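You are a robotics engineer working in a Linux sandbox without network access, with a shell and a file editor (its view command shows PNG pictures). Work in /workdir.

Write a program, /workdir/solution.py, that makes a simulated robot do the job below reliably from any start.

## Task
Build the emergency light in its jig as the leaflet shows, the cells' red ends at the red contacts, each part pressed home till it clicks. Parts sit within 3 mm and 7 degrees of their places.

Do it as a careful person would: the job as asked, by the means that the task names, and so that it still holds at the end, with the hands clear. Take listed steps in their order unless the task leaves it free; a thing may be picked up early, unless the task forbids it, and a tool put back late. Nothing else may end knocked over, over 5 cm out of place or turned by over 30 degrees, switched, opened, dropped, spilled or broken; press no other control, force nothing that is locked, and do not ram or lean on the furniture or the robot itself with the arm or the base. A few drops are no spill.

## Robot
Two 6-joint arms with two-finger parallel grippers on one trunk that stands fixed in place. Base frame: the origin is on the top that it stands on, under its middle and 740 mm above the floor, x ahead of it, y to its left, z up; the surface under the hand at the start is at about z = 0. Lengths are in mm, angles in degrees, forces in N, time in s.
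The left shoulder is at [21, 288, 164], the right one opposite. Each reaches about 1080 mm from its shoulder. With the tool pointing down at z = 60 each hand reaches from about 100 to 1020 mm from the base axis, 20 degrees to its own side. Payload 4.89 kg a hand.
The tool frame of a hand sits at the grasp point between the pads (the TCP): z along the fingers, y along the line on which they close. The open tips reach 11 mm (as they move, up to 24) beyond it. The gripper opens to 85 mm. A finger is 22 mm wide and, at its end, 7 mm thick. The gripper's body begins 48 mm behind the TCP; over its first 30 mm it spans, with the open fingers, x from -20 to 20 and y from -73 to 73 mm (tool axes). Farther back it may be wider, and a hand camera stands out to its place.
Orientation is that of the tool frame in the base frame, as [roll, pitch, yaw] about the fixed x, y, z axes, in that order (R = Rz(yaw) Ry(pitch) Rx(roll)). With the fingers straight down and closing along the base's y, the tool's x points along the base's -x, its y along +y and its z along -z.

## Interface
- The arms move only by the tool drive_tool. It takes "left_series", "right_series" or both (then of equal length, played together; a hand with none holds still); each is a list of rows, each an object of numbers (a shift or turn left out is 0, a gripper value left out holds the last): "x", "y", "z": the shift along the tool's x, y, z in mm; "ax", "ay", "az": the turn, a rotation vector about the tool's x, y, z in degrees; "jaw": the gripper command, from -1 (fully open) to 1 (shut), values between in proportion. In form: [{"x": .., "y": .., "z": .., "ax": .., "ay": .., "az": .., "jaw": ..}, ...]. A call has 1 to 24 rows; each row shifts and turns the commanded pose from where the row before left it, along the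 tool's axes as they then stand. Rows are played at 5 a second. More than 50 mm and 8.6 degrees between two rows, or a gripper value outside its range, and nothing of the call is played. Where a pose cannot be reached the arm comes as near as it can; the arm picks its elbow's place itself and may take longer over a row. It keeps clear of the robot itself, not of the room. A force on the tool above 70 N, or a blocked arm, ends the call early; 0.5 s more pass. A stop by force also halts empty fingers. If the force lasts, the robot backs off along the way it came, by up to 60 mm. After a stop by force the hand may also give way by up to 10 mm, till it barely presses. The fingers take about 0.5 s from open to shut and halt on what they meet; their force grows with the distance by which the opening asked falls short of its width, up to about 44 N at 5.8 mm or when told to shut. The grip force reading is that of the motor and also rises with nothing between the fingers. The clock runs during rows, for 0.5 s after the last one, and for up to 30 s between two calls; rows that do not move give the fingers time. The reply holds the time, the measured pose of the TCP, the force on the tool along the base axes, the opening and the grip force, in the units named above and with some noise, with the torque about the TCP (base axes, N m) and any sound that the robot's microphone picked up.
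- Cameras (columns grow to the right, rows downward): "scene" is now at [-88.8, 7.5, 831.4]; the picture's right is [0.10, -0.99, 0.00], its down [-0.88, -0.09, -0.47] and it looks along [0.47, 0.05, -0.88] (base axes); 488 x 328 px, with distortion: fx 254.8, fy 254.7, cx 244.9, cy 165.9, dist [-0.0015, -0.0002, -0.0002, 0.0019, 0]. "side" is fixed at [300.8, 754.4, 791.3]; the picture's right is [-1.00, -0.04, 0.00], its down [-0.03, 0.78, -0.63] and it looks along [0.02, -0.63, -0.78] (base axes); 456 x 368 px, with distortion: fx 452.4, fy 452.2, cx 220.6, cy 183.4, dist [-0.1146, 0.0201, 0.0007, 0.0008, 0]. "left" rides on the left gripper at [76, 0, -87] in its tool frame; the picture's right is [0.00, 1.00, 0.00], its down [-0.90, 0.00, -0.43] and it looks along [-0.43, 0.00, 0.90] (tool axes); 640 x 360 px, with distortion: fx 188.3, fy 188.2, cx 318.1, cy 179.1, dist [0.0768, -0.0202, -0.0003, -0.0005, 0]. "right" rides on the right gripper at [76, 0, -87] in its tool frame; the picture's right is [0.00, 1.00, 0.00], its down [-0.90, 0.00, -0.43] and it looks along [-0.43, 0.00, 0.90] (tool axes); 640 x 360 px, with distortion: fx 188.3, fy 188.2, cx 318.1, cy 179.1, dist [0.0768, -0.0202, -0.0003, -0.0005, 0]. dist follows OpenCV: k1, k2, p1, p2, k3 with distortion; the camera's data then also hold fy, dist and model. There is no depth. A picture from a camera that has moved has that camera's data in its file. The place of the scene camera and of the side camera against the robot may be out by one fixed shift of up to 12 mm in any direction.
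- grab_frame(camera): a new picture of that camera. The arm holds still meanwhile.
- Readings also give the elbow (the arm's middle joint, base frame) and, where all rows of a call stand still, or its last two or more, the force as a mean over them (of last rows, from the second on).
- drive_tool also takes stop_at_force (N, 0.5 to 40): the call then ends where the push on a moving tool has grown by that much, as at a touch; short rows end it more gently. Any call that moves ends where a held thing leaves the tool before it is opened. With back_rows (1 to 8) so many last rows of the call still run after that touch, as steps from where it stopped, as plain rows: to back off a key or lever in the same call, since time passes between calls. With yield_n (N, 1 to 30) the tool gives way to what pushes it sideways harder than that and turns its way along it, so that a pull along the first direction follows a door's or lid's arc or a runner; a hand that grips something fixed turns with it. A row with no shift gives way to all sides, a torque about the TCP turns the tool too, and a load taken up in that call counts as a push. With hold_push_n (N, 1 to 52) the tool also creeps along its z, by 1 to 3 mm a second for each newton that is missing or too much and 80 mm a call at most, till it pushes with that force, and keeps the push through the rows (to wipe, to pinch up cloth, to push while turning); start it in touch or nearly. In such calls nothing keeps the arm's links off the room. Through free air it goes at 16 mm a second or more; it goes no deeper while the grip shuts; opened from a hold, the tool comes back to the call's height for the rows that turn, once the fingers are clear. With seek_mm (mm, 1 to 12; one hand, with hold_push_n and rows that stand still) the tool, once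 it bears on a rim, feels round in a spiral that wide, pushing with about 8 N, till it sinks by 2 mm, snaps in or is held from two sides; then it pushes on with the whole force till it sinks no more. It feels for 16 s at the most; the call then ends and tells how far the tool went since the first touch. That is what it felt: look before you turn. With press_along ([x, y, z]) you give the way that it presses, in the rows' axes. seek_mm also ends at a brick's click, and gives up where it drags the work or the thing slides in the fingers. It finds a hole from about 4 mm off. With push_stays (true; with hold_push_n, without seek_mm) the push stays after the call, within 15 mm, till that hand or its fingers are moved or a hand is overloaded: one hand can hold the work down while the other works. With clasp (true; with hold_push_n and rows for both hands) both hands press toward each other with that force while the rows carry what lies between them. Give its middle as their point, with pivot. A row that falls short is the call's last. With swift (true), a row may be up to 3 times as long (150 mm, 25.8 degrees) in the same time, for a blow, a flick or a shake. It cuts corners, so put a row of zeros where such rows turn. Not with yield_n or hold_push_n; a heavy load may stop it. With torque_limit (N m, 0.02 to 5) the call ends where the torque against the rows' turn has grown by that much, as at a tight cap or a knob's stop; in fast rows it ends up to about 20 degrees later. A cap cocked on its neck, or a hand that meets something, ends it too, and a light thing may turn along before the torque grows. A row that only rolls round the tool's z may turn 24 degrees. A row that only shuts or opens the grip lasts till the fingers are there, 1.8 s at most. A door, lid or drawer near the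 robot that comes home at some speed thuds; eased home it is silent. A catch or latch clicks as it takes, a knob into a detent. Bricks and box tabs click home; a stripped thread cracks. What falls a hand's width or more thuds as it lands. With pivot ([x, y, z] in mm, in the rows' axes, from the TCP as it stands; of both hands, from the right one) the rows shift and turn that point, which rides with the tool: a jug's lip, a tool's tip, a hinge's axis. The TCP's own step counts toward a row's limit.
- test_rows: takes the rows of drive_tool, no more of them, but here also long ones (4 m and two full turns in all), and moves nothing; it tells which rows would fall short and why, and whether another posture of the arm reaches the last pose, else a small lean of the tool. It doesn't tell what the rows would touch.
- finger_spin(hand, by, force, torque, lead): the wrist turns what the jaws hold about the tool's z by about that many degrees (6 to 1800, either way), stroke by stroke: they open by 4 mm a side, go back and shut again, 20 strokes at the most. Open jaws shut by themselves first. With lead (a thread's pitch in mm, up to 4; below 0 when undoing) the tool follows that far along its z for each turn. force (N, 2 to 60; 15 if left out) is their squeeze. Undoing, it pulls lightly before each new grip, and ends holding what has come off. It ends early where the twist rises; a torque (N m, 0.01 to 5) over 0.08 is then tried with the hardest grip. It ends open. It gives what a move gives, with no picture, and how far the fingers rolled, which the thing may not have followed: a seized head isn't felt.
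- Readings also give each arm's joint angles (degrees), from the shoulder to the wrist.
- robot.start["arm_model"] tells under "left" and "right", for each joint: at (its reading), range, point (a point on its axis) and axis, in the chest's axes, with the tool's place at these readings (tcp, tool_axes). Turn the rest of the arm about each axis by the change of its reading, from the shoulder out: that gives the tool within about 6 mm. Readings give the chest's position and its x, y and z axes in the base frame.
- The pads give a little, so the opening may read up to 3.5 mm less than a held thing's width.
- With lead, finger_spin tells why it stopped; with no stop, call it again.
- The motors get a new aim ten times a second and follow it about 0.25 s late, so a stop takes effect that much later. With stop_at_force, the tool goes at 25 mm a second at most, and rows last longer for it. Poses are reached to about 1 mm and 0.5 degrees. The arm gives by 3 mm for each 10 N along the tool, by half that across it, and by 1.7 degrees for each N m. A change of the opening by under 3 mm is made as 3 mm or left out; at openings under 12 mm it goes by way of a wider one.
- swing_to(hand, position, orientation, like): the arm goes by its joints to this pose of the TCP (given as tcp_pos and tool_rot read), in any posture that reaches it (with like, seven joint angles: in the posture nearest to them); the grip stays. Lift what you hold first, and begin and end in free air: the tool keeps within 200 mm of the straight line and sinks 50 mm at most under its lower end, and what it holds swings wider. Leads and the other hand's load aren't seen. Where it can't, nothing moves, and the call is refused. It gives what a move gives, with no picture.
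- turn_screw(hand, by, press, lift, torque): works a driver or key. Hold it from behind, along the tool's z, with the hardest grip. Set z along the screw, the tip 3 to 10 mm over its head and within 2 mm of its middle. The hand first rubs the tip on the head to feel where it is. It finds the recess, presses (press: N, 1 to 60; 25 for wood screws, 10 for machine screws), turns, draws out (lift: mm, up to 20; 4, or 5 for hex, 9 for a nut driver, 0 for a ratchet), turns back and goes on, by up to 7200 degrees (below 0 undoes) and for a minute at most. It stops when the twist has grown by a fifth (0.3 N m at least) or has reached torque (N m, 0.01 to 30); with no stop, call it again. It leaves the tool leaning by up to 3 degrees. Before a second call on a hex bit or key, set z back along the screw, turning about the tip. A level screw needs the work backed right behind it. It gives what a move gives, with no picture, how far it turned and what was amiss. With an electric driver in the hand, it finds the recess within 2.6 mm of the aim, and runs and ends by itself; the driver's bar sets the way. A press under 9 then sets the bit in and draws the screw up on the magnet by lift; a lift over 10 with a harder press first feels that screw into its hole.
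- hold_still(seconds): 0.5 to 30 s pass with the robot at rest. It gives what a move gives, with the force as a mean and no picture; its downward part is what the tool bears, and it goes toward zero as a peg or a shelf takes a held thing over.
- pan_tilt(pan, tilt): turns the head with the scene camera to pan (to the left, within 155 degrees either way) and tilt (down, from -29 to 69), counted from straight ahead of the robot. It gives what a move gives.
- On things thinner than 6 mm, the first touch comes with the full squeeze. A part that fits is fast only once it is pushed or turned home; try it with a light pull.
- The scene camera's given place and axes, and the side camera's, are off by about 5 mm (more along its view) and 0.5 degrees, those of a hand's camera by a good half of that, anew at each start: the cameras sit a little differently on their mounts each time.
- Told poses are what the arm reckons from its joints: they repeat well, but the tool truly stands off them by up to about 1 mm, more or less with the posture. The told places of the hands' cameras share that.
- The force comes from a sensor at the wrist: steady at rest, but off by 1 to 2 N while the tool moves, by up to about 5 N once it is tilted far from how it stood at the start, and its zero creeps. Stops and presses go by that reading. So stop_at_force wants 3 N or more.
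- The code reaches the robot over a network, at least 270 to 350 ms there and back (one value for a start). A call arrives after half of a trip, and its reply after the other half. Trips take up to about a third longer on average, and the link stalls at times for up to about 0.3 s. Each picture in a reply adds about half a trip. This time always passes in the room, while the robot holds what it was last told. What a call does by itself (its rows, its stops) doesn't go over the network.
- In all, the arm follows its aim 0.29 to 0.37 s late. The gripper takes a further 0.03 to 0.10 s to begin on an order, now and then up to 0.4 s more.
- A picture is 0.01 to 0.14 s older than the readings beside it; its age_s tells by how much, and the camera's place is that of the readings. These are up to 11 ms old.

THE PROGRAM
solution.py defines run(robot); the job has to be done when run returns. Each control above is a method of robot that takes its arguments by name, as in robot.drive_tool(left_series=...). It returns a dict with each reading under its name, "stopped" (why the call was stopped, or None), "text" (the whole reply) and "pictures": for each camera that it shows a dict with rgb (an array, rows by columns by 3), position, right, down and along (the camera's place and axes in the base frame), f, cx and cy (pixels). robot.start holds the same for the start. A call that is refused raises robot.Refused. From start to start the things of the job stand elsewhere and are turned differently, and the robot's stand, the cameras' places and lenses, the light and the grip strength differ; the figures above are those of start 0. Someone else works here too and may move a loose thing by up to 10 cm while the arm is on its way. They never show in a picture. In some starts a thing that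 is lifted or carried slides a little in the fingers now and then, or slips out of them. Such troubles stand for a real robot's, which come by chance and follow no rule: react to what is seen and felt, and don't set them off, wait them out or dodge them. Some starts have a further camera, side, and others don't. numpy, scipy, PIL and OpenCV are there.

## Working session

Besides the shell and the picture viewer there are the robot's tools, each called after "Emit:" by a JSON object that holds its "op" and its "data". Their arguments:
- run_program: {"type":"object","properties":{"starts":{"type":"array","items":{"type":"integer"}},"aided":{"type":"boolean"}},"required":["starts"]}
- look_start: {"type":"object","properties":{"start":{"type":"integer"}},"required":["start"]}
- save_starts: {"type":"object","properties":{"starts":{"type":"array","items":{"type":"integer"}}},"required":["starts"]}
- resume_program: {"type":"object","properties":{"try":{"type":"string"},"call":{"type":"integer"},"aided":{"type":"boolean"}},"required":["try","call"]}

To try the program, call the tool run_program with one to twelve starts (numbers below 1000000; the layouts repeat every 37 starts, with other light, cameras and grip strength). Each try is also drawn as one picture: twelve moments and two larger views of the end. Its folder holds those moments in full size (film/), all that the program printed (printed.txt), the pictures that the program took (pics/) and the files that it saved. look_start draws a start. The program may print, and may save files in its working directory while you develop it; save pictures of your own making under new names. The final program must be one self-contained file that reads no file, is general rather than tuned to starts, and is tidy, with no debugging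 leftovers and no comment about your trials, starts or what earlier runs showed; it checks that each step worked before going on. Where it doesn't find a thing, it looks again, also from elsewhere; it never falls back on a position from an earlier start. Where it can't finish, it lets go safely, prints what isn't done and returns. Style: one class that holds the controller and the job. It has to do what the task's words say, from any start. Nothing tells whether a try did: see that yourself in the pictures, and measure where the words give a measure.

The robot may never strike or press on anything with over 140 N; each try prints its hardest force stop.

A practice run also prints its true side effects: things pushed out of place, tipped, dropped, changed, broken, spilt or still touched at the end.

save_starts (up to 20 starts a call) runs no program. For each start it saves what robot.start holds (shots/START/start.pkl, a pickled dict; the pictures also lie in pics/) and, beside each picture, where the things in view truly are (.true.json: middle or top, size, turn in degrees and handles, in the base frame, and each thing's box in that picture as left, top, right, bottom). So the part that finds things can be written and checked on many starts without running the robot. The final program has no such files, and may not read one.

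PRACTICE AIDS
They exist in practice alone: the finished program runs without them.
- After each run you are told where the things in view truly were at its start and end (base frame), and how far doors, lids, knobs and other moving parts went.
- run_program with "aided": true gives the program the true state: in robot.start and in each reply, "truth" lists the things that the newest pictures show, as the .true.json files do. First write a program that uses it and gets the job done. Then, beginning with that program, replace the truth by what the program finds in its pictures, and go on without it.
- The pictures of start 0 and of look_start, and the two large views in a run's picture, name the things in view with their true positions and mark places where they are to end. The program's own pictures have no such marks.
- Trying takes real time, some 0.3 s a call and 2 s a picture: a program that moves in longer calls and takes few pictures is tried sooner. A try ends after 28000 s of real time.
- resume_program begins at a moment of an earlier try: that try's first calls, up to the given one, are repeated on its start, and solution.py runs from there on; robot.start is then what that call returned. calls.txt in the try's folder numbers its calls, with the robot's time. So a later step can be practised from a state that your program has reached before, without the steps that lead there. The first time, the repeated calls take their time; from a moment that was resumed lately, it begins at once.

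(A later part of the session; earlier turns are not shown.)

Emit:
{"op": "run_program", "data": {"starts": [140,141,142,143,144,145,146,147,148,149,150,151]}}

```text
start 140: the program ran to its end; ended at 872 s after 525 calls; force stops 0; side effects: none; picture: runs/038_start140/film.png
truly, at the start (base frame, mm): white led strip middle [155.0, 54.0, 5.0], turned 72.0 degrees; green cell middle [479.0, -260.0, 7.0], turned 103.0 degrees; green cell middle [380.0, -264.0, 13.0], turned -90.0 degrees; green cell middle [499.0, -381.0, 7.0], turned -66.0 degrees; charger board middle [311.0, 246.0, 9.0], turned 18.0 degrees; red fuse middle [537.0, 286.0, 6.0], turned -56.0 degrees; terminal block middle [208.0, 338.0, 9.0], turned -63.0 degrees; cable grommet middle [370.0, 437.0, 6.0], turned 33.0 degrees; cable grommet middle [425.0, 324.0, 6.0], turned 78.0 degrees; opal dome middle [281.0, -411.0, 7.0], turned 6.0 degrees; opal dome middle [209.0, -178.0, 7.0], turned -3.0 degrees; pilot cap middle [415.0, -22.0, 7.0], turned 84.0 degrees; clear cover middle [481.0, 2.0, 17.0], turned -89.0 degrees; cell rest middle [380.0, -265.0, 6.0], turned -90.0 degrees; emergency light leaflet middle [634.0, 11.0, 133.0], turned -90.0 degrees; emergency light housing middle [350.0, 20.0, 21.0], turned -90.0 degrees
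truly, at the end (base frame, mm): white led strip middle [349.0, 20.0, 37.0], turned 90.0 degrees; green cell middle [350.0, -47.0, 15.0], turned -90.0 degrees; green cell middle [350.0, -15.0, 15.0], turned -90.0 degrees; green cell middle [350.0, -79.0, 15.0], turned -90.0 degrees; charger board middle [350.0, 42.0, 17.0], turned -90.0 degrees; red fuse middle [350.0, 92.0, 16.0], turned 90.0 degrees; terminal block middle [350.0, 126.0, 13.0], turned -90.0 degrees; cable grommet middle [350.0, -138.0, 15.0], turned 89.0 degrees; cable grommet middle [350.0, 179.0, 15.0], turned -90.0 degrees; opal dome middle [349.0, -50.0, 41.0], turned 36.0 degrees; opal dome middle [349.0, 90.0, 41.0], turned 78.0 degrees; pilot cap middle [349.0, 20.0, 41.0], turned 54.0 degrees; clear cover middle [350.0, 20.0, 37.0], turned -90.0 degrees; cell rest middle [380.0, -265.0, 6.0], turned -90.0 degrees; fuse stand middle [345.0, 350.0, 6.0], turned -90.0 degrees
Trying again: the left hand was stopped on its way (stopped in row 7 (left hand): the held thing left the tool; the commanded pose is now the measured one).
The emergency light is built.

start 141: the program ran to its end; ended at 820 s after 498 calls; force stops 1, the hardest at 70 N; side effects: none; picture: runs/038_start141/film.png
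truly, at the start (base frame, mm): white led strip middle [183.0, 97.0, 5.0], turned -88.0 degrees; green cell middle [418.0, -176.0, 7.0], turned -94.0 degrees; green cell middle [329.0, -221.0, 13.0], turned -88.0 degrees; green cell middle [462.0, -270.0, 7.0], turned -53.0 degrees; charger board middle [330.0, 325.0, 9.0], turned 119.0 degrees; red fuse middle [234.0, 375.0, 6.0], turned -9.0 degrees; terminal block middle [75.0, 157.0, 9.0], turned -44.0 degrees; cable grommet middle [185.0, 365.0, 6.0], turned -103.0 degrees; cable grommet middle [239.0, 321.0, 6.0], turned -30.0 degrees; opal dome middle [287.0, -339.0, 7.0], turned -161.0 degrees; opal dome middle [73.0, -87.0, 7.0], turned -176.0 degrees; clear cover middle [422.0, 69.0, 17.0], turned -96.0 degrees; emergency light leaflet middle [589.0, 103.0, 133.0], turned -90.0 degrees; cell rest middle [329.0, -222.0, 6.0], turned -88.0 degrees; emergency light housing middle [300.0, 70.0, 21.0], turned -90.0 degrees
truly, at the end (base frame, mm): white led strip middle [299.0, 70.0, 37.0], turned -90.0 degrees; green cell middle [300.0, 35.0, 15.0], turned -90.0 degrees; green cell middle [300.0, 3.0, 15.0], turned -90.0 degrees; green cell middle [300.0, -29.0, 15.0], turned -90.0 degrees; charger board middle [300.0, 92.0, 17.0], turned 91.0 degrees; red fuse middle [300.0, 142.0, 16.0], turned -90.0 degrees; terminal block middle [300.0, 176.0, 13.0], turned 90.0 degrees; cable grommet middle [300.0, -89.0, 15.0], turned 89.0 degrees; cable grommet middle [299.0, 228.0, 15.0], turned -89.0 degrees; opal dome middle [299.0, 0.0, 41.0], turned -71.0 degrees; opal dome middle [299.0, 140.0, 41.0], turned -86.0 degrees; pilot cap middle [299.0, 70.0, 41.0], turned -96.0 degrees; clear cover middle [300.0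, 70.0, 37.0], turned -90.0 degrees; cell rest middle [329.0, -221.0, 6.0], turned -88.0 degrees; fuse stand middle [295.0, 400.0, 6.0], turned -90.0 degrees
The emergency light is built.

start 142: the program ran to its end; ended at 788 s after 472 calls; force stops 0; side effects: none; picture: runs/038_start142/film.png
truly, at the start (base frame, mm): white led strip middle [213.0, -124.0, 5.0], turned 102.0 degrees; green cell middle [445.0, -293.0, 7.0], turned -102.0 degrees; green cell middle [461.0, -362.0, 7.0], turned 108.0 degrees; green cell middle [309.0, -327.0, 7.0], turned -153.0 degrees; charger board middle [510.0, 146.0, 9.0], turned 80.0 degrees; red fuse middle [106.0, 23.0, 6.0], turned 62.0 degrees; terminal block middle [115.0, 279.0, 9.0], turned -119.0 degrees; cable grommet middle [346.0, 129.0, 6.0], turned 139.0 degrees; cable grommet middle [85.0, -52.0, 6.0], turned 14.0 degrees; opal dome middle [114.0, -211.0, 7.0], turned 133.0 degrees; opal dome middle [234.0, -369.0, 7.0], turned -73.0 degrees; clear cover middle [461.0, -81.0, 17.0], turned -89.0 degrees; cell rest middle [380.0, -365.0, 6.0], turned -90.0 degrees; emergency light leaflet middle [637.0, -113.0, 133.0], turned -92.0 degrees; emergency light housing middle [350.0, -80.0, 21.0], turned -90.0 degrees; fuse stand middle [345.0, 250.0, 6.0], turned -90.0 degrees
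truly, at the end (base frame, mm): white led strip middle [351.0, -81.0, 37.0], turned 90.0 degrees; green cell middle [351.0, -116.0, 15.0], turned -90.0 degrees; green cell middle [351.0, -180.0, 15.0], turned -90.0 degrees; green cell middle [351.0, -148.0, 15.0], turned -90.0 degrees; charger board middle [351.0, -59.0, 17.0], turned 90.0 degrees; red fuse middle [351.0, -9.0, 16.0], turned 90.0 degrees; terminal block middle [351.0, 25.0, 13.0], turned -90.0 degrees; cable grommet middle [351.0, 78.0, 15.0], turned -89.0 degrees; cable grommet middle [351.0, -239.0, 15.0], turned 89.0 degrees; opal dome middle [351.0, -11.0, 41.0], turned 41.0 degrees; opal dome middle [351.0, -151.0, 41.0], turned -74.0 degrees; pilot cap middle [351.0, -81.0, 41.0], turned -96.0 degrees; clear cover middle [351.0, -81.0, 37.0], turned -90.0 degrees; cell rest middle [380.0, -365.0, 6.0], turned -90.0 degrees
The emergency light is built.

start 143: the program ran to its end; ended at 1753 s after 996 calls; force stops 0; side effects: none; picture: runs/038_start143/film.png
truly, at the start (base frame, mm): white led strip middle [167.0, 76.0, 5.0], turned -120.0 degrees; green cell middle [472.0, -213.0, 7.0], turned -100.0 degrees; green cell middle [523.0, -252.0, 7.0], turned 87.0 degrees; green cell middle [454.0, -322.0, 7.0], turned 171.0 degrees; charger board middle [531.0, 318.0, 9.0], turned 108.0 degrees; red fuse middle [296.0, 221.0, 6.0], turned -26.0 degrees; terminal block middle [157.0, 343.0, 9.0], turned 160.0 degrees; cable grommet middle [279.0, 404.0, 6.0], turned -149.0 degrees; cable grommet middle [430.0, 237.0, 6.0], turned -142.0 degrees; opal dome middle [143.0, -155.0, 7.0], turned 23.0 degrees; opal dome middle [245.0, -144.0, 7.0], turned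 -17.0 degrees; clear cover middle [467.0, -14.0, 17.0], turned -81.0 degrees; emergency light leaflet middle [644.0, 40.0, 133.0], turned -90.0 degrees; cell rest middle [380.0, -265.0, 6.0], turned -90.0 degrees; fuse stand middle [345.0, 350.0, 6.0], turned -90.0 degrees; emergency light housing middle [350.0, 20.0, 21.0], turned -90.0 degrees
truly, at the end (base frame, mm): white led strip middle [351.0, 20.0, 37.0], turned -90.0 degrees; green cell middle [351.0, -15.0, 15.0], turned -90.0 degrees; green cell middle [351.0, -47.0, 15.0], turned -90.0 degrees; green cell middle [351.0, -79.0, 15.0], turned -90.0 degrees; charger board middle [351.0, 42.0, 17.0], turned 90.0 degrees; red fuse middle [351.0, 92.0, 16.0], turned 90.0 degrees; terminal block middle [351.0, 126.0, 13.0], turned -89.0 degrees; cable grommet middle [351.0, -138.0, 15.0], turned 92.0 degrees; cable grommet middle [351.0, 179.0, 15.0], turned -90.0 degrees; opal dome middle [350.0, -50.0, 41.0], turned -37.0 degrees; opal dome middle [351.0, 90.0, 41.0], turned 43.0 degrees; pilot cap middle [351.0, 20.0, 41.0], turned 61.0 degrees; clear cover middle [351.0, 20.0, 37.0], turned -90.0 degrees; cell rest middle [380.0, -265.0, 6.0], turned -90.0 degrees; fuse stand middle [345.0, 350.0, 6.0], turned -90.0 degrees
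Trying again: the grommet has moved.
Trying again: the left hand was stopped on its way (stopped in row 18 (left hand): the held thing left the tool; the commanded pose is now the measured one).
Trying again: the left hand was stopped on its way (stopped in row 9 (left hand): the held thing left the tool; the commanded pose is now the measured one).
Trying again: the left hand was stopped on its way (stopped in row 5 (left hand): the held thing left the tool; the commanded pose is now the measured one).
The emergency light is built.

start 144: the program ran to its end; ended at 833 s after 509 calls; force stops 0; side effects: none; picture: runs/038_start144/film.png
truly, at the start (base frame, mm): white led strip middle [205.0, -68.0, 5.0], turned -91.0 degrees; green cell middle [447.0, -307.0, 7.0], turned 92.0 degrees; green cell middle [363.0, -374.0, 13.0], turned -103.0 degrees; green cell middle [182.0, -286.0, 7.0], turned 39.0 degrees; charger board middle [313.0, 157.0, 9.0], turned 84.0 degrees; red fuse middle [97.0, 255.0, 6.0], turned -174.0 degrees; terminal block middle [135.0, 58.0, 9.0], turned 34.0 degrees; cable grommet middle [185.0, 139.0, 6.0], turned -8.0 degrees; cable grommet middle [142.0, 192.0, 6.0], turned -105.0 degrees; opal dome middle [242.0, -403.0, 7.0], turned 10.0 degrees; opal dome middle [54.0, -88.0, 7.0], turned -44.0 degrees; pilot cap middle [531.0, -308.0, 7.0], turned -14.0 degrees; clear cover middle [465.0, -60.0, 17.0], turned -97.0 degrees; emergency light housing middle [350.0, -80.0, 21.0], turned -90.0 degrees; cell rest middle [363.0, -374.0, 6.0], turned -103.0 degrees; emergency light leaflet middle [646.0, -45.0, 133.0], turned -91.0 degrees
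truly, at the end (base frame, mm): white led strip middle [349.0, -80.0, 37.0], turned -90.0 degrees; green cell middle [349.0, -115.0, 15.0], turned -90.0 degrees; green cell middle [349.0, -179.0, 15.0], turned -90.0 degrees; green cell middle [349.0, -147.0, 15.0], turned -90.0 degrees; charger board middle [349.0, -58.0, 17.0], turned 90.0 degrees; red fuse middle [349.0, -8.0, 17.0], turned 90.0 degrees; terminal block middle [349.0, 26.0, 13.0], turned 90.0 degrees; cable grommet middle [349.0, 78.0, 15.0], turned -90.0 degrees; cable grommet middle [349.0, -239.0, 15.0], turned 90.0 degrees; opal dome middle [349.0, -150.0, 41.0], turned 10.0 degrees; opal dome middle [349.0, -10.0, 41.0], turned -135.0 degrees; pilot cap middle [349.0, -80.0, 41.0], turned -15.0 degrees; clear cover middle [349.0, -80.0, 37.0], turned -90.0 degrees; cell rest middle [363.0, -375.0, 6.0], turned -103.0 degrees
The emergency light is built.

start 145: the program ran to its end; ended at 1271 s after 714 calls; force stops 0; side effects: none; picture: runs/038_start145/film.png
truly, at the start (base frame, mm): white led strip middle [193.0, -226.0, 5.0], turned -61.0 degrees; green cell middle [382.0, -218.0, 13.0], turned -86.0 degrees; green cell middle [385.0, -260.0, 13.0], turned -86.0 degrees; green cell middle [504.0, -256.0, 7.0], turned 52.0 degrees; charger board middle [202.0, -41.0, 9.0], turned 2.0 degrees; red fuse middle [205.0, 316.0, 6.0], turned -33.0 degrees; terminal block middle [115.0, 302.0, 9.0], turned 21.0 degrees; cable grommet middle [257.0, 210.0, 6.0], turned 134.0 degrees; cable grommet middle [475.0, 328.0, 6.0], turned 86.0 degrees; opal dome middle [487.0, -198.0, 7.0], turned 13.0 degrees; opal dome middle [244.0, 60.0, 7.0], turned 60.0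 degrees; pilot cap middle [308.0, -273.0, 7.0], turned 172.0 degrees; clear cover middle [473.0, 32.0, 17.0], turned -91.0 degrees; emergency light leaflet middle [633.0, 39.0, 133.0], turned -90.0 degrees; emergency light housing middle [350.0, 20.0, 21.0], turned -90.0 degrees; cell rest middle [385.0, -261.0, 6.0], turned -86.0 degrees
truly, at the end (base frame, mm): white led strip middle [351.0, 20.0, 37.0], turned -90.0 degrees; green cell middle [351.0, -15.0, 15.0], turned -90.0 degrees; green cell middle [351.0, -47.0, 15.0], turned -90.0 degrees; green cell middle [351.0, -79.0, 15.0], turned -90.0 degrees; charger board middle [351.0, 42.0, 17.0], turned -90.0 degrees; red fuse middle [351.0, 92.0, 16.0], turned -90.0 degrees; terminal block middle [351.0, 126.0, 13.0], turned 90.0 degrees; cable grommet middle [351.0, 178.0, 15.0], turned 92.0 degrees; cable grommet middle [351.0, -139.0, 15.0], turned 88.0 degrees; opal dome middle [351.0, -50.0, 41.0], turned 11.0 degrees; opal dome middle [351.0, 90.0, 41.0], turned 90.0 degrees; pilot cap middle [351.0, 20.0, 41.0], turned 172.0 degrees; clear cover middle [351.0, 20.0, 37.0], turned -90.0 degrees; cell rest middle [385.0, -260.0, 6.0], turned -86.0 degrees; fuse stand middle [345.0, 350.0, 6.0], turned -90.0 degrees
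Trying again: the left hand was stopped on its way (stopped in row 12 (left hand): the held thing left the tool; the commanded pose is now the measured one).
Trying again: the left hand was stopped on its way (stopped in row 7 (left hand): the held thing left the tool; the commanded pose is now the measured one).
The emergency light is built.

start 146: the program ran to its end; ended at 1043 s after 589 calls; force stops 0; side effects: none; picture: runs/038_start146/film.png
truly, at the start (base frame, mm): white led strip middle [254.0, -22.0, 5.0], turned -95.0 degrees; green cell middle [310.0, -240.0, 13.0], turned -78.0 degrees; green cell middle [401.0, -211.0, 7.0], turned 162.0 degrees; green cell middle [478.0, -312.0, 7.0], turned -5.0 degrees; charger board middle [254.0, 358.0, 9.0], turned 39.0 degrees; red fuse middle [324.0, 227.0, 6.0], turned 158.0 degrees; terminal block middle [244.0, 228.0, 9.0], turned -32.0 degrees; cable grommet middle [448.0, 373.0, 6.0], turned -89.0 degrees; cable grommet middle [234.0, 156.0, 6.0], turned 6.0 degrees; opal dome middle [225.0, -226.0, 7.0], turned 102.0 degrees; opal dome middle [181.0, 17.0, 7.0], turned 23.0 degrees; pilot cap middle [487.0, -139.0, 7.0], turned -95.0 degrees; clear cover middle [455.0, 71.0, 17.0], turned -92.0 degrees; emergency light leaflet middle [644.0, 51.0, 133.0], turned -91.0 degrees; cell rest middle [319.0, -281.0, 6.0], turned -78.0 degrees; emergency light housing middle [350.0, 20.0, 21.0], turned -90.0 degrees
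truly, at the end (base frame, mm): white led strip middle [350.0, 19.0, 37.0], turned -90.0 degrees; green cell middle [351.0, -79.0, 15.0], turned -90.0 degrees; green cell middle [351.0, -15.0, 15.0], turned -90.0 degrees; green cell middle [351.0, -47.0, 15.0], turned -90.0 degrees; charger board middle [351.0, 42.0, 17.0], turned -90.0 degrees; red fuse middle [351.0, 92.0, 16.0], turned 89.0 degrees; terminal block middle [351.0, 126.0, 13.0], turned -90.0 degrees; cable grommet middle [351.0, -139.0, 15.0], turned 90.0 degrees; cable grommet middle [351.0, 178.0, 15.0], turned -90.0 degrees; opal dome middle [350.0, -51.0, 41.0], turned -144.0 degrees; opal dome middle [350.0, 89.0, 41.0], turned 82.0 degrees; pilot cap middle [350.0, 19.0, 41.0], turned -124.0 degrees; clear cover middle [351.0, 20.0, 37.0], turned -90.0 degrees; cell rest middle [319.0, -281.0, 6.0], turned -78.0 degrees; fuse stand middle [345.0, 350.0, 6.0], turned -90.0 degrees
Trying again: no hand can take the cell.
Trying again: the left hand was stopped on its way (stopped in row 5 (left hand): the held thing left the tool; the commanded pose is now the measured one).
The emergency light is built.

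start 147: the program ran to its end; ended at 939 s after 547 calls; force stops 0; side effects: none; picture: runs/038_start147/film.png
truly, at the start (base frame, mm): white led strip middle [243.0, 50.0, 5.0], turned -93.0 degrees; green cell middle [174.0, -137.0, 7.0], turned -139.0 degrees; green cell middle [390.0, -305.0, 13.0], turned -103.0 degrees; green cell middle [302.0, -300.0, 7.0], turned 6.0 degrees; charger board middle [163.0, 44.0, 9.0], turned -136.0 degrees; red fuse middle [176.0, 241.0, 6.0], turned -128.0 degrees; terminal block middle [290.0, 407.0, 9.0], turned 62.0 degrees; cable grommet middle [325.0, 274.0, 6.0], turned 7.0 degrees; cable grommet middle [399.0, 287.0, 6.0], turned -39.0 degrees; opal dome middle [252.0, -401.0, 7.0], turned 73.0 degrees; opal dome middle [522.0, -230.0, 7.0], turned -114.0 degrees; clear cover middle [465.0, 23.0, 17.0], turned -91.0 degrees; emergency light leaflet middle [636.0, 137.0, 133.0], turned -93.0 degrees; cell rest middle [390.0, -305.0, 6.0], turned -102.0 degrees; fuse stand middle [345.0, 350.0, 6.0], turned -90.0 degrees; emergency light housing middle [350.0, 20.0, 21.0], turned -90.0 degrees
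truly, at the end (base frame, mm): white led strip middle [349.0, 19.0, 37.0], turned -90.0 degrees; green cell middle [350.0, -15.0, 15.0], turned -90.0 degrees; green cell middle [349.0, -79.0, 15.0], turned -90.0 degrees; green cell middle [350.0, -47.0, 15.0], turned -90.0 degrees; charger board middle [350.0, 42.0, 17.0], turned -90.0 degrees; red fuse middle [350.0, 92.0, 16.0], turned 90.0 degrees; terminal block middle [350.0, 126.0, 13.0], turned 90.0 degrees; cable grommet middle [350.0, 178.0, 15.0], turned -89.0 degrees; cable grommet middle [349.0, -139.0, 15.0], turned 90.0 degrees; opal dome middle [349.0, -51.0, 41.0], turned 103.0 degrees; opal dome middle [349.0, 89.0, 41.0], turned -113.0 degrees; pilot cap middle [349.0, 19.0, 41.0], turned -150.0 degrees; clear cover middle [350.0, 20.0, 37.0], turned -90.0 degrees; cell rest middle [390.0, -305.0, 6.0], turned -103.0 degrees; fuse stand middle [345.0, 350.0, 6.0], turned -90.0 degrees
Trying again: the grommet is not where it was.
The emergency light is built.

start 148: the program ran to its end; ended at 841 s after 498 calls; force stops 0; side effects: none; picture: runs/038_start148/film.png
truly, at the start (base frame, mm): white led strip middle [248.0, 4.0, 5.0], turned -93.0 degrees; green cell middle [472.0, -248.0, 13.0], turned -100.0 degrees; green cell middle [464.0, -289.0, 13.0], turned -100.0 degrees; green cell middle [319.0, -304.0, 7.0], turned 51.0 degrees; charger board middle [547.0, 290.0, 9.0], turned -92.0 degrees; red fuse middle [389.0, 218.0, 6.0], turned -172.0 degrees; terminal block middle [368.0, 287.0, 9.0], turned -162.0 degrees; cable grommet middle [311.0, 424.0, 6.0], turned -163.0 degrees; cable grommet middle [162.0, 176.0, 6.0], turned -149.0 degrees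; opal dome middle [383.0, -272.0, 7.0], turned -133.0 degrees; opal dome middle [244.0, -364.0, 7.0], turned -70.0 degrees; pilot cap middle [176.0, -90.0, 7.0], turned 53.0 degrees; clear cover middle [489.0, 53.0, 17.0], turned -90.0 degrees; emergency light leaflet middle [641.0, 8.0, 133.0], turned -90.0 degrees; emergency light housing middle [350.0, 20.0, 21.0], turned -90.0 degrees; cell rest middle [464.0, -289.0, 6.0], turned -100.0 degrees
truly, at the end (base frame, mm): white led strip middle [349.0, 20.0, 37.0], turned -90.0 degrees; green cell middle [349.0, -15.0, 15.0], turned -90.0 degrees; green cell middle [349.0, -79.0, 15.0], turned -90.0 degrees; green cell middle [349.0, -47.0, 15.0], turned -90.0 degrees; charger board middle [349.0, 42.0, 17.0], turned 90.0 degrees; red fuse middle [349.0, 92.0, 16.0], turned 90.0 degrees; terminal block middle [349.0, 126.0, 13.0], turned -90.0 degrees; cable grommet middle [349.0, -138.0, 15.0], turned 90.0 degrees; cable grommet middle [349.0, 179.0, 15.0], turned -90.0 degrees; opal dome middle [349.0, 90.0, 41.0], turned -133.0 degrees; opal dome middle [349.0, -50.0, 41.0], turned 21.0 degrees; pilot cap middle [349.0, 20.0, 41.0], turned 113.0 degrees; clear cover middle [349.0, 20.0, 37.0], turned -90.0 degrees; cell rest middle [464.0, -289.0, 6.0], turned -100.0 degrees; fuse stand middle [345.0, 350.0, 6.0], turned -90.0 degrees
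The emergency light is built.

start 149: the program ran to its end; ended at 947 s after 535 calls; force stops 0; side effects: none; picture: runs/038_start149/film.png
truly, at the start (base frame, mm): white led strip middle [244.0, -72.0, 5.0], turned -93.0 degrees; green cell middle [270.0, -274.0, 13.0], turned -73.0 degrees; green cell middle [546.0, -289.0, 7.0], turned 120.0 degrees; green cell middle [428.0, -459.0, 7.0], turned -135.0 degrees; charger board middle [264.0, 355.0, 9.0], turned -140.0 degrees; red fuse middle [78.0, 98.0, 6.0], turned -59.0 degrees; terminal block middle [163.0, 17.0, 9.0], turned 8.0 degrees; cable grommet middle [320.0, 245.0, 6.0], turned -146.0 degrees; cable grommet middle [248.0, 204.0, 6.0], turned -102.0 degrees; opal dome middle [409.0, -265.0, 7.0], turned 5.0 degrees; opal dome middle [120.0, -105.0, 7.0], turned 166.0 degrees; clear cover middle [479.0, -25.0, 17.0], turned -88.0 degrees; emergency light leaflet middle [647.0, 23.0, 133.0], turned -91.0 degrees; cell rest middle [283.0, -314.0, 6.0], turned -73.0 degrees; emergency light housing middle [350.0, -30.0, 21.0], turned -90.0 degrees; fuse stand middle [345.0, 300.0, 6.0], turned -90.0 degrees
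truly, at the end (base frame, mm): white led strip middle [350.0, -30.0, 37.0], turned -90.0 degrees; green cell middle [350.0, -65.0, 15.0], turned -90.0 degrees; green cell middle [350.0, -97.0, 15.0], turned -90.0 degrees; green cell middle [350.0, -129.0, 15.0], turned -90.0 degrees; charger board middle [350.0, -8.0, 17.0], turned 90.0 degrees; red fuse middle [350.0, 42.0, 17.0], turned 89.0 degrees; terminal block middle [350.0, 76.0, 13.0], turned 90.0 degrees; cable grommet middle [350.0, 129.0, 15.0], turned -91.0 degrees; cable grommet middle [350.0, -188.0, 15.0], turned 90.0 degrees; opal dome middle [350.0, -100.0, 41.0], turned 4.0 degrees; opal dome middle [350.0, 40.0, 41.0], turned -106.0 degrees; pilot cap middle [350.0, -30.0, 41.0], turned -21.0 degrees; clear cover middle [350.0, -30.0, 37.0], turned -90.0 degrees; cell rest middle [283.0, -314.0, 6.0], turned -73.0 degrees; fuse stand middle [345.0, 300.0, 6.0], turned -90.0 degrees
Trying again: the right hand was stopped on its way (stopped in row 23 (right hand): the held thing left the tool; the commanded pose is now the measured one).
The emergency light is built.

start 150: the program ran to its end; ended at 949 s after 520 calls; force stops 0; side effects: none; picture: runs/038_start150/film.png
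truly, at the start (base frame, mm): white led strip middle [196.0, 137.0, 5.0], turned 92.0 degrees; green cell middle [510.0, -117.0, 7.0], turned 11.0 degrees; green cell middle [529.0, -222.0, 7.0], turned -128.0 degrees; green cell middle [313.0, -169.0, 7.0], turned 48.0 degrees; charger board middle [384.0, 295.0, 9.0], turned 77.0 degrees; red fuse middle [510.0, 349.0, 6.0], turned 2.0 degrees; terminal block middle [294.0, 326.0, 9.0], turned 172.0 degrees; cable grommet middle [219.0, 368.0, 6.0], turned 167.0 degrees; cable grommet middle [446.0, 287.0, 6.0], turned -69.0 degrees; opal dome middle [200.0, -236.0, 7.0], turned -158.0 degrees; opal dome middle [102.0, -56.0, 7.0], turned -144.0 degrees; pilot cap middle [246.0, -166.0, 7.0], turned 103.0 degrees; clear cover middle [472.0, 95.0, 17.0], turned -87.0 degrees; cell rest middle [380.0, -215.0, 6.0], turned -90.0 degrees; emergency light leaflet middle [648.0, 121.0, 133.0], turned -90.0 degrees; fuse stand middle [345.0, 400.0, 6.0], turned -90.0 degrees
truly, at the end (base frame, mm): white led strip middle [350.0, 69.0, 37.0], turned 90.0 degrees; green cell middle [350.0, 2.0, 15.0], turned -90.0 degrees; green cell middle [350.0, -30.0, 15.0], turned -90.0 degrees; green cell middle [350.0, 34.0, 15.0], turned -89.0 degrees; charger board middle [350.0, 91.0, 17.0], turned -90.0 degrees; red fuse middle [350.0, 141.0, 16.0], turned -90.0 degrees; terminal block middle [350.0, 175.0, 13.0], turned 90.0 degrees; cable grommet middle [350.0, -89.0, 15.0], turned 89.0 degrees; cable grommet middle [350.0, 228.0, 15.0], turned -90.0 degrees; opal dome middle [349.0, -1.0, 41.0], turned -69.0 degrees; opal dome middle [350.0, 139.0, 41.0], turned -54.0 degrees; pilot cap middle [350.0, 69.0, 41.0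], turned 162.0 degrees; clear cover middle [350.0, 69.0, 37.0], turned -90.0 degrees; cell rest middle [380.0, -215.0, 6.0], turned -90.0 degrees; fuse stand middle [345.0, 400.0, 6.0], turned -90.0 degrees
The emergency light is built.

start 151: the program ran to its end; ended at 969 s after 570 calls; force stops 0; side effects: none; picture: runs/038_start151/film.png
truly, at the start (base frame, mm): white led strip middle [89.0, 188.0, 5.0], turned -100.0 degrees; green cell middle [475.0, -243.0, 7.0], turned 162.0 degrees; green cell middle [523.0, -338.0, 7.0], turned -31.0 degrees; green cell middle [297.0, -321.0, 7.0], turned -81.0 degrees; charger board middle [380.0, 419.0, 9.0], turned -5.0 degrees; red fuse middle [275.0, 33.0, 6.0], turned -120.0 degrees; terminal block middle [301.0, 197.0, 9.0], turned 70.0 degrees; cable grommet middle [433.0, 239.0, 6.0], turned -137.0 degrees; cable grommet middle [235.0, -101.0, 6.0], turned 122.0 degrees; opal dome middle [172.0, -79.0, 7.0], turned -73.0 degrees; opal dome middle [106.0, -184.0, 7.0], turned 120.0 degrees; clear cover middle [466.0, 17.0, 17.0], turned 94.0 degrees; emergency light leaflet middle [635.0, -4.0, 133.0], turned -91.0 degrees; fuse stand middle [345.0, 300.0, 6.0], turned -90.0 degrees; cell rest middle [380.0, -315.0, 6.0], turned -90.0 degrees; emergency light housing middle [350.0, -30.0, 21.0], turned -90.0 degrees
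truly, at the end (base frame, mm): white led strip middle [351.0, -29.0, 37.0], turned -90.0 degrees; green cell middle [351.0, -64.0, 15.0], turned -90.0 degrees; green cell middle [351.0, -128.0, 15.0], turned -90.0 degrees; green cell middle [351.0, -96.0, 15.0], turned 89.0 degrees; charger board middle [351.0, -7.0, 17.0], turned -90.0 degrees; red fuse middle [351.0, 43.0, 17.0], turned -90.0 degrees; terminal block middle [351.0, 77.0, 13.0], turned 89.0 degrees; cable grommet middle [351.0, 129.0, 14.0], turned -90.0 degrees; cable grommet middle [351.0, -188.0, 15.0], turned 91.0 degrees; opal dome middle [351.0, 41.0, 41.0], turned -13.0 degrees; opal dome middle [351.0, -99.0, 41.0], turned 106.0 degrees; pilot cap middle [351.0, -29.0, 41.0], turned -9.0 degrees; clear cover middle [351.0, -29.0, 37.0], turned 90.0 degrees; cell rest middle [380.0, -315.0, 6.0], turned -90.0 degrees; fuse stand middle [345.0, 300.0, 6.0], turned -90.0 degrees
Trying again: the right hand was stopped on its way (stopped in row 6 (right hand): the held thing left the tool; the commanded pose is now the measured one).
The emergency light is built.
```

```bash
cd /workdir/dev; python3 cells.py 038 "{140:(350,20),141:(300,70),142:(350,-80),143:(350,20),144:(350,-80),145:(350,20),146:(350,20),147:(350,20),148:(350,20),149:(350,-30),150:(350,70),151:(350,-30)}"; ls -la /workdir/pics/cells_038.png; grep -n -i -E "force|stopp" /workdir/runs/038_start141/calls.txt | grep -v stop_at_force | head; head -5 /workdir/runs/038_start141/calls.txt
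```

```text
-rw-r--r-- 1 agent agent 720056 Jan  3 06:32 /workdir/pics/cells_038.png
1 0.3 s test_rows
2 2.8 s drive_tool
3 4.0 s drive_tool
4 4.3 s test_rows
5 6.6 s drive_tool
```

View /workdir/pics/cells_038.png

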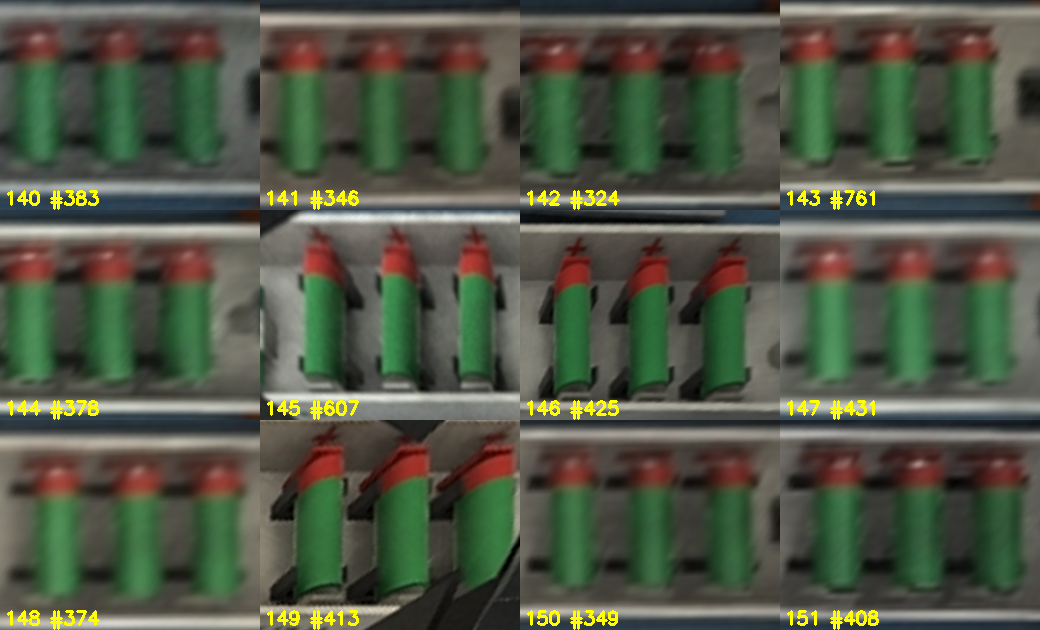

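View /workdir/runs/038_start151/film.png

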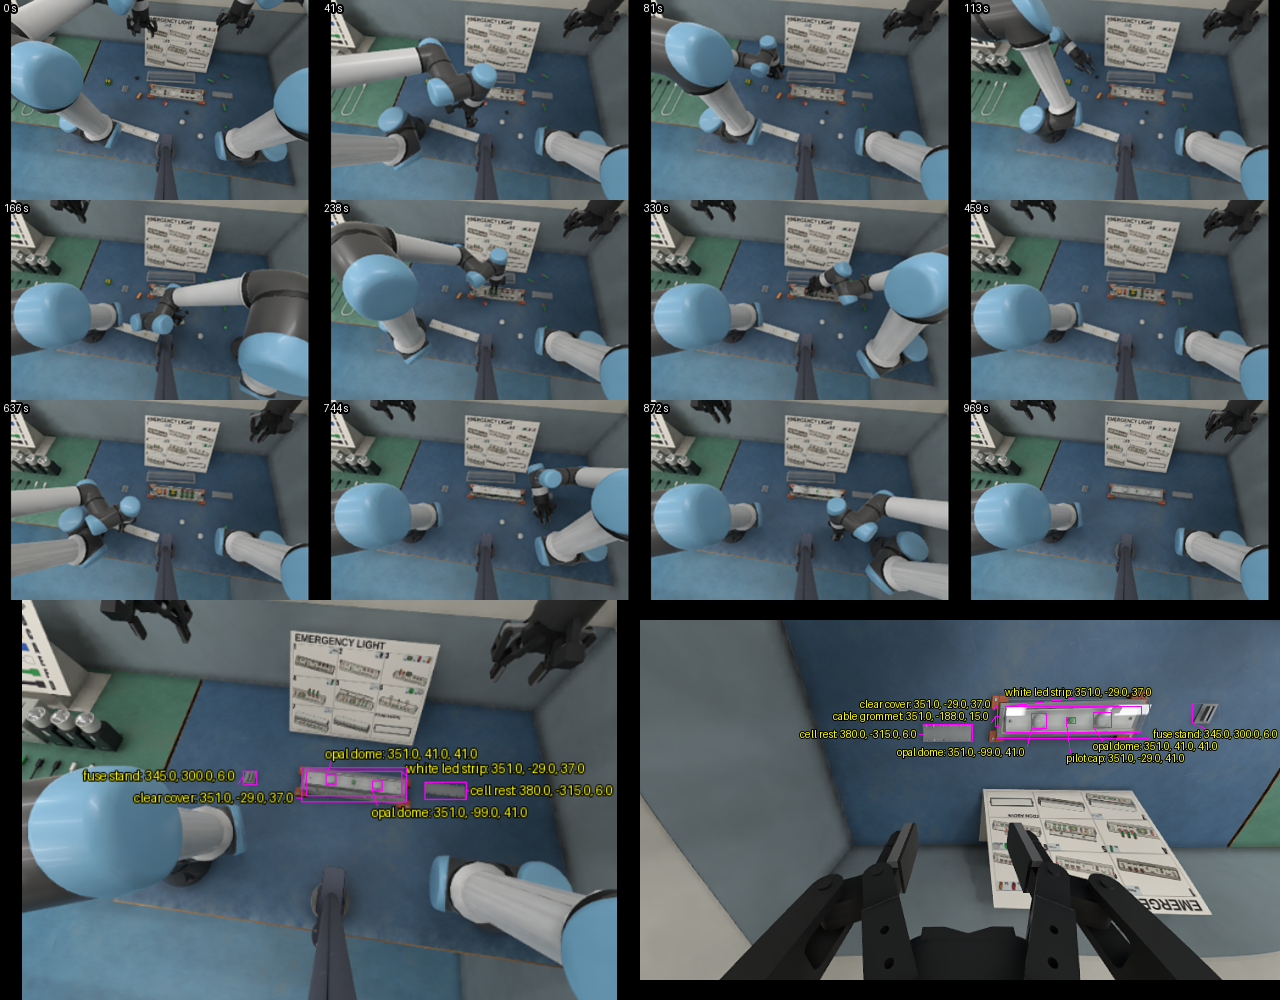

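```bash
cd /workdir; cat runs/038_start141/printed.txt | cut -c1-300; awk '{ $1=""; $2=""; print }' runs/038_start141/calls.txt | sort | uniq -c; echo; for r in 036 037 038; do echo "run $r"; for d in runs/${r}_start*; do n=$(grep -c "left the tool" $d/printed.txt); [ $n -gt 0 ] && echo "  $d slips $n"; done; done; echo; cat runs/03[678]_start*/printed.txt | cut -c1-70 | sed 's/(stopped.*//' | sort | uniq -c | sort -rn; for d in runs/03[678]_start*; do cmp -s solution.py $d/solution.py || echo differs $d; done; grep -n -E "open\(|truth|imwrite|pickle|imread|^class |^def " solution.py
```

```text
The emergency light is built.
    302   s drive_tool
     95   s grab_frame
    101   s test_rows

run 036
  runs/036_start120 slips 1
  runs/036_start126 slips 1
run 037
  runs/037_start128 slips 3
  runs/037_start134 slips 1
  runs/037_start138 slips 1
run 038
  runs/038_start140 slips 1
  runs/038_start143 slips 3
  runs/038_start145 slips 2
  runs/038_start146 slips 1
  runs/038_start149 slips 1
  runs/038_start151 slips 1

     36 The emergency light is built.
     11 Trying again: the left hand was stopped on its way 
      5 Trying again: the right hand was stopped on its way 
      2 Trying again: the terminal is not where it was.
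      2 Trying again: the strip has slipped out of the fingers.
      2 Trying again: the grommet has moved.
      2 Trying again: the fuse is not where it was.
      2 Trying again: the fingers met something beside the cell.
      1 Trying again: the grommet is not where it was.
      1 Trying again: the dome has moved.
      1 Trying again: the cover has slipped out of the fingers.
      1 Trying again: the cell is not where it was.
      1 Trying again: the cell has slipped out of the fingers.
      1 Trying again: the cell has moved.
      1 Trying again: no hand can take the cell.
28:def pose(x=0., y=0., z=0., yaw=0., pitch=0., roll=0.):
35:def screw(motion):
42:def apply(T, points):
46:def shifted(T, by):
52:def tip_reach(width):
57:def grasp(tips, yaw, width, tilt=0.):
62:def hand_spheres(width):
92:def likeness(rgb):
102:def block(colour, middle, size):
106:def placed(T, solids):
110:def drum(colour, middle, rings, axis=2):
117:def model(solids, spacing=1.5):
137:def pierce(shape, eye, points):
147:def gripper_solids(width):
179:def part(name, count, size, grip=((0, 0, 0), 0, 0), rests=(), tumbles=(), span=180, turns=(0, 180), handles=(), across=(0, 1, 2),
248:class Job:
1557:def run(robot):
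```

View /workdir/runs/038_start141/film.png

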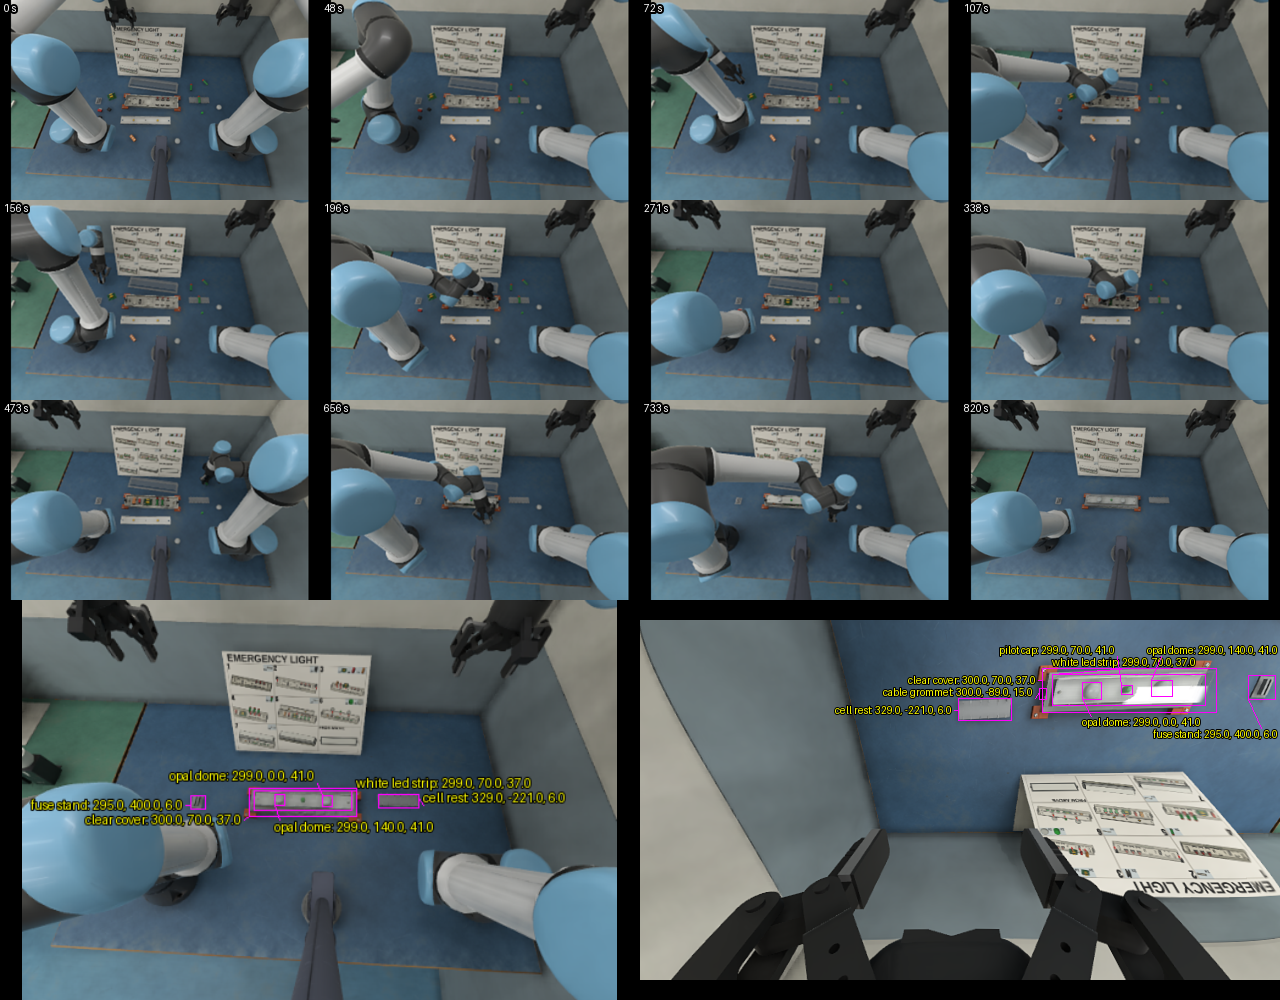

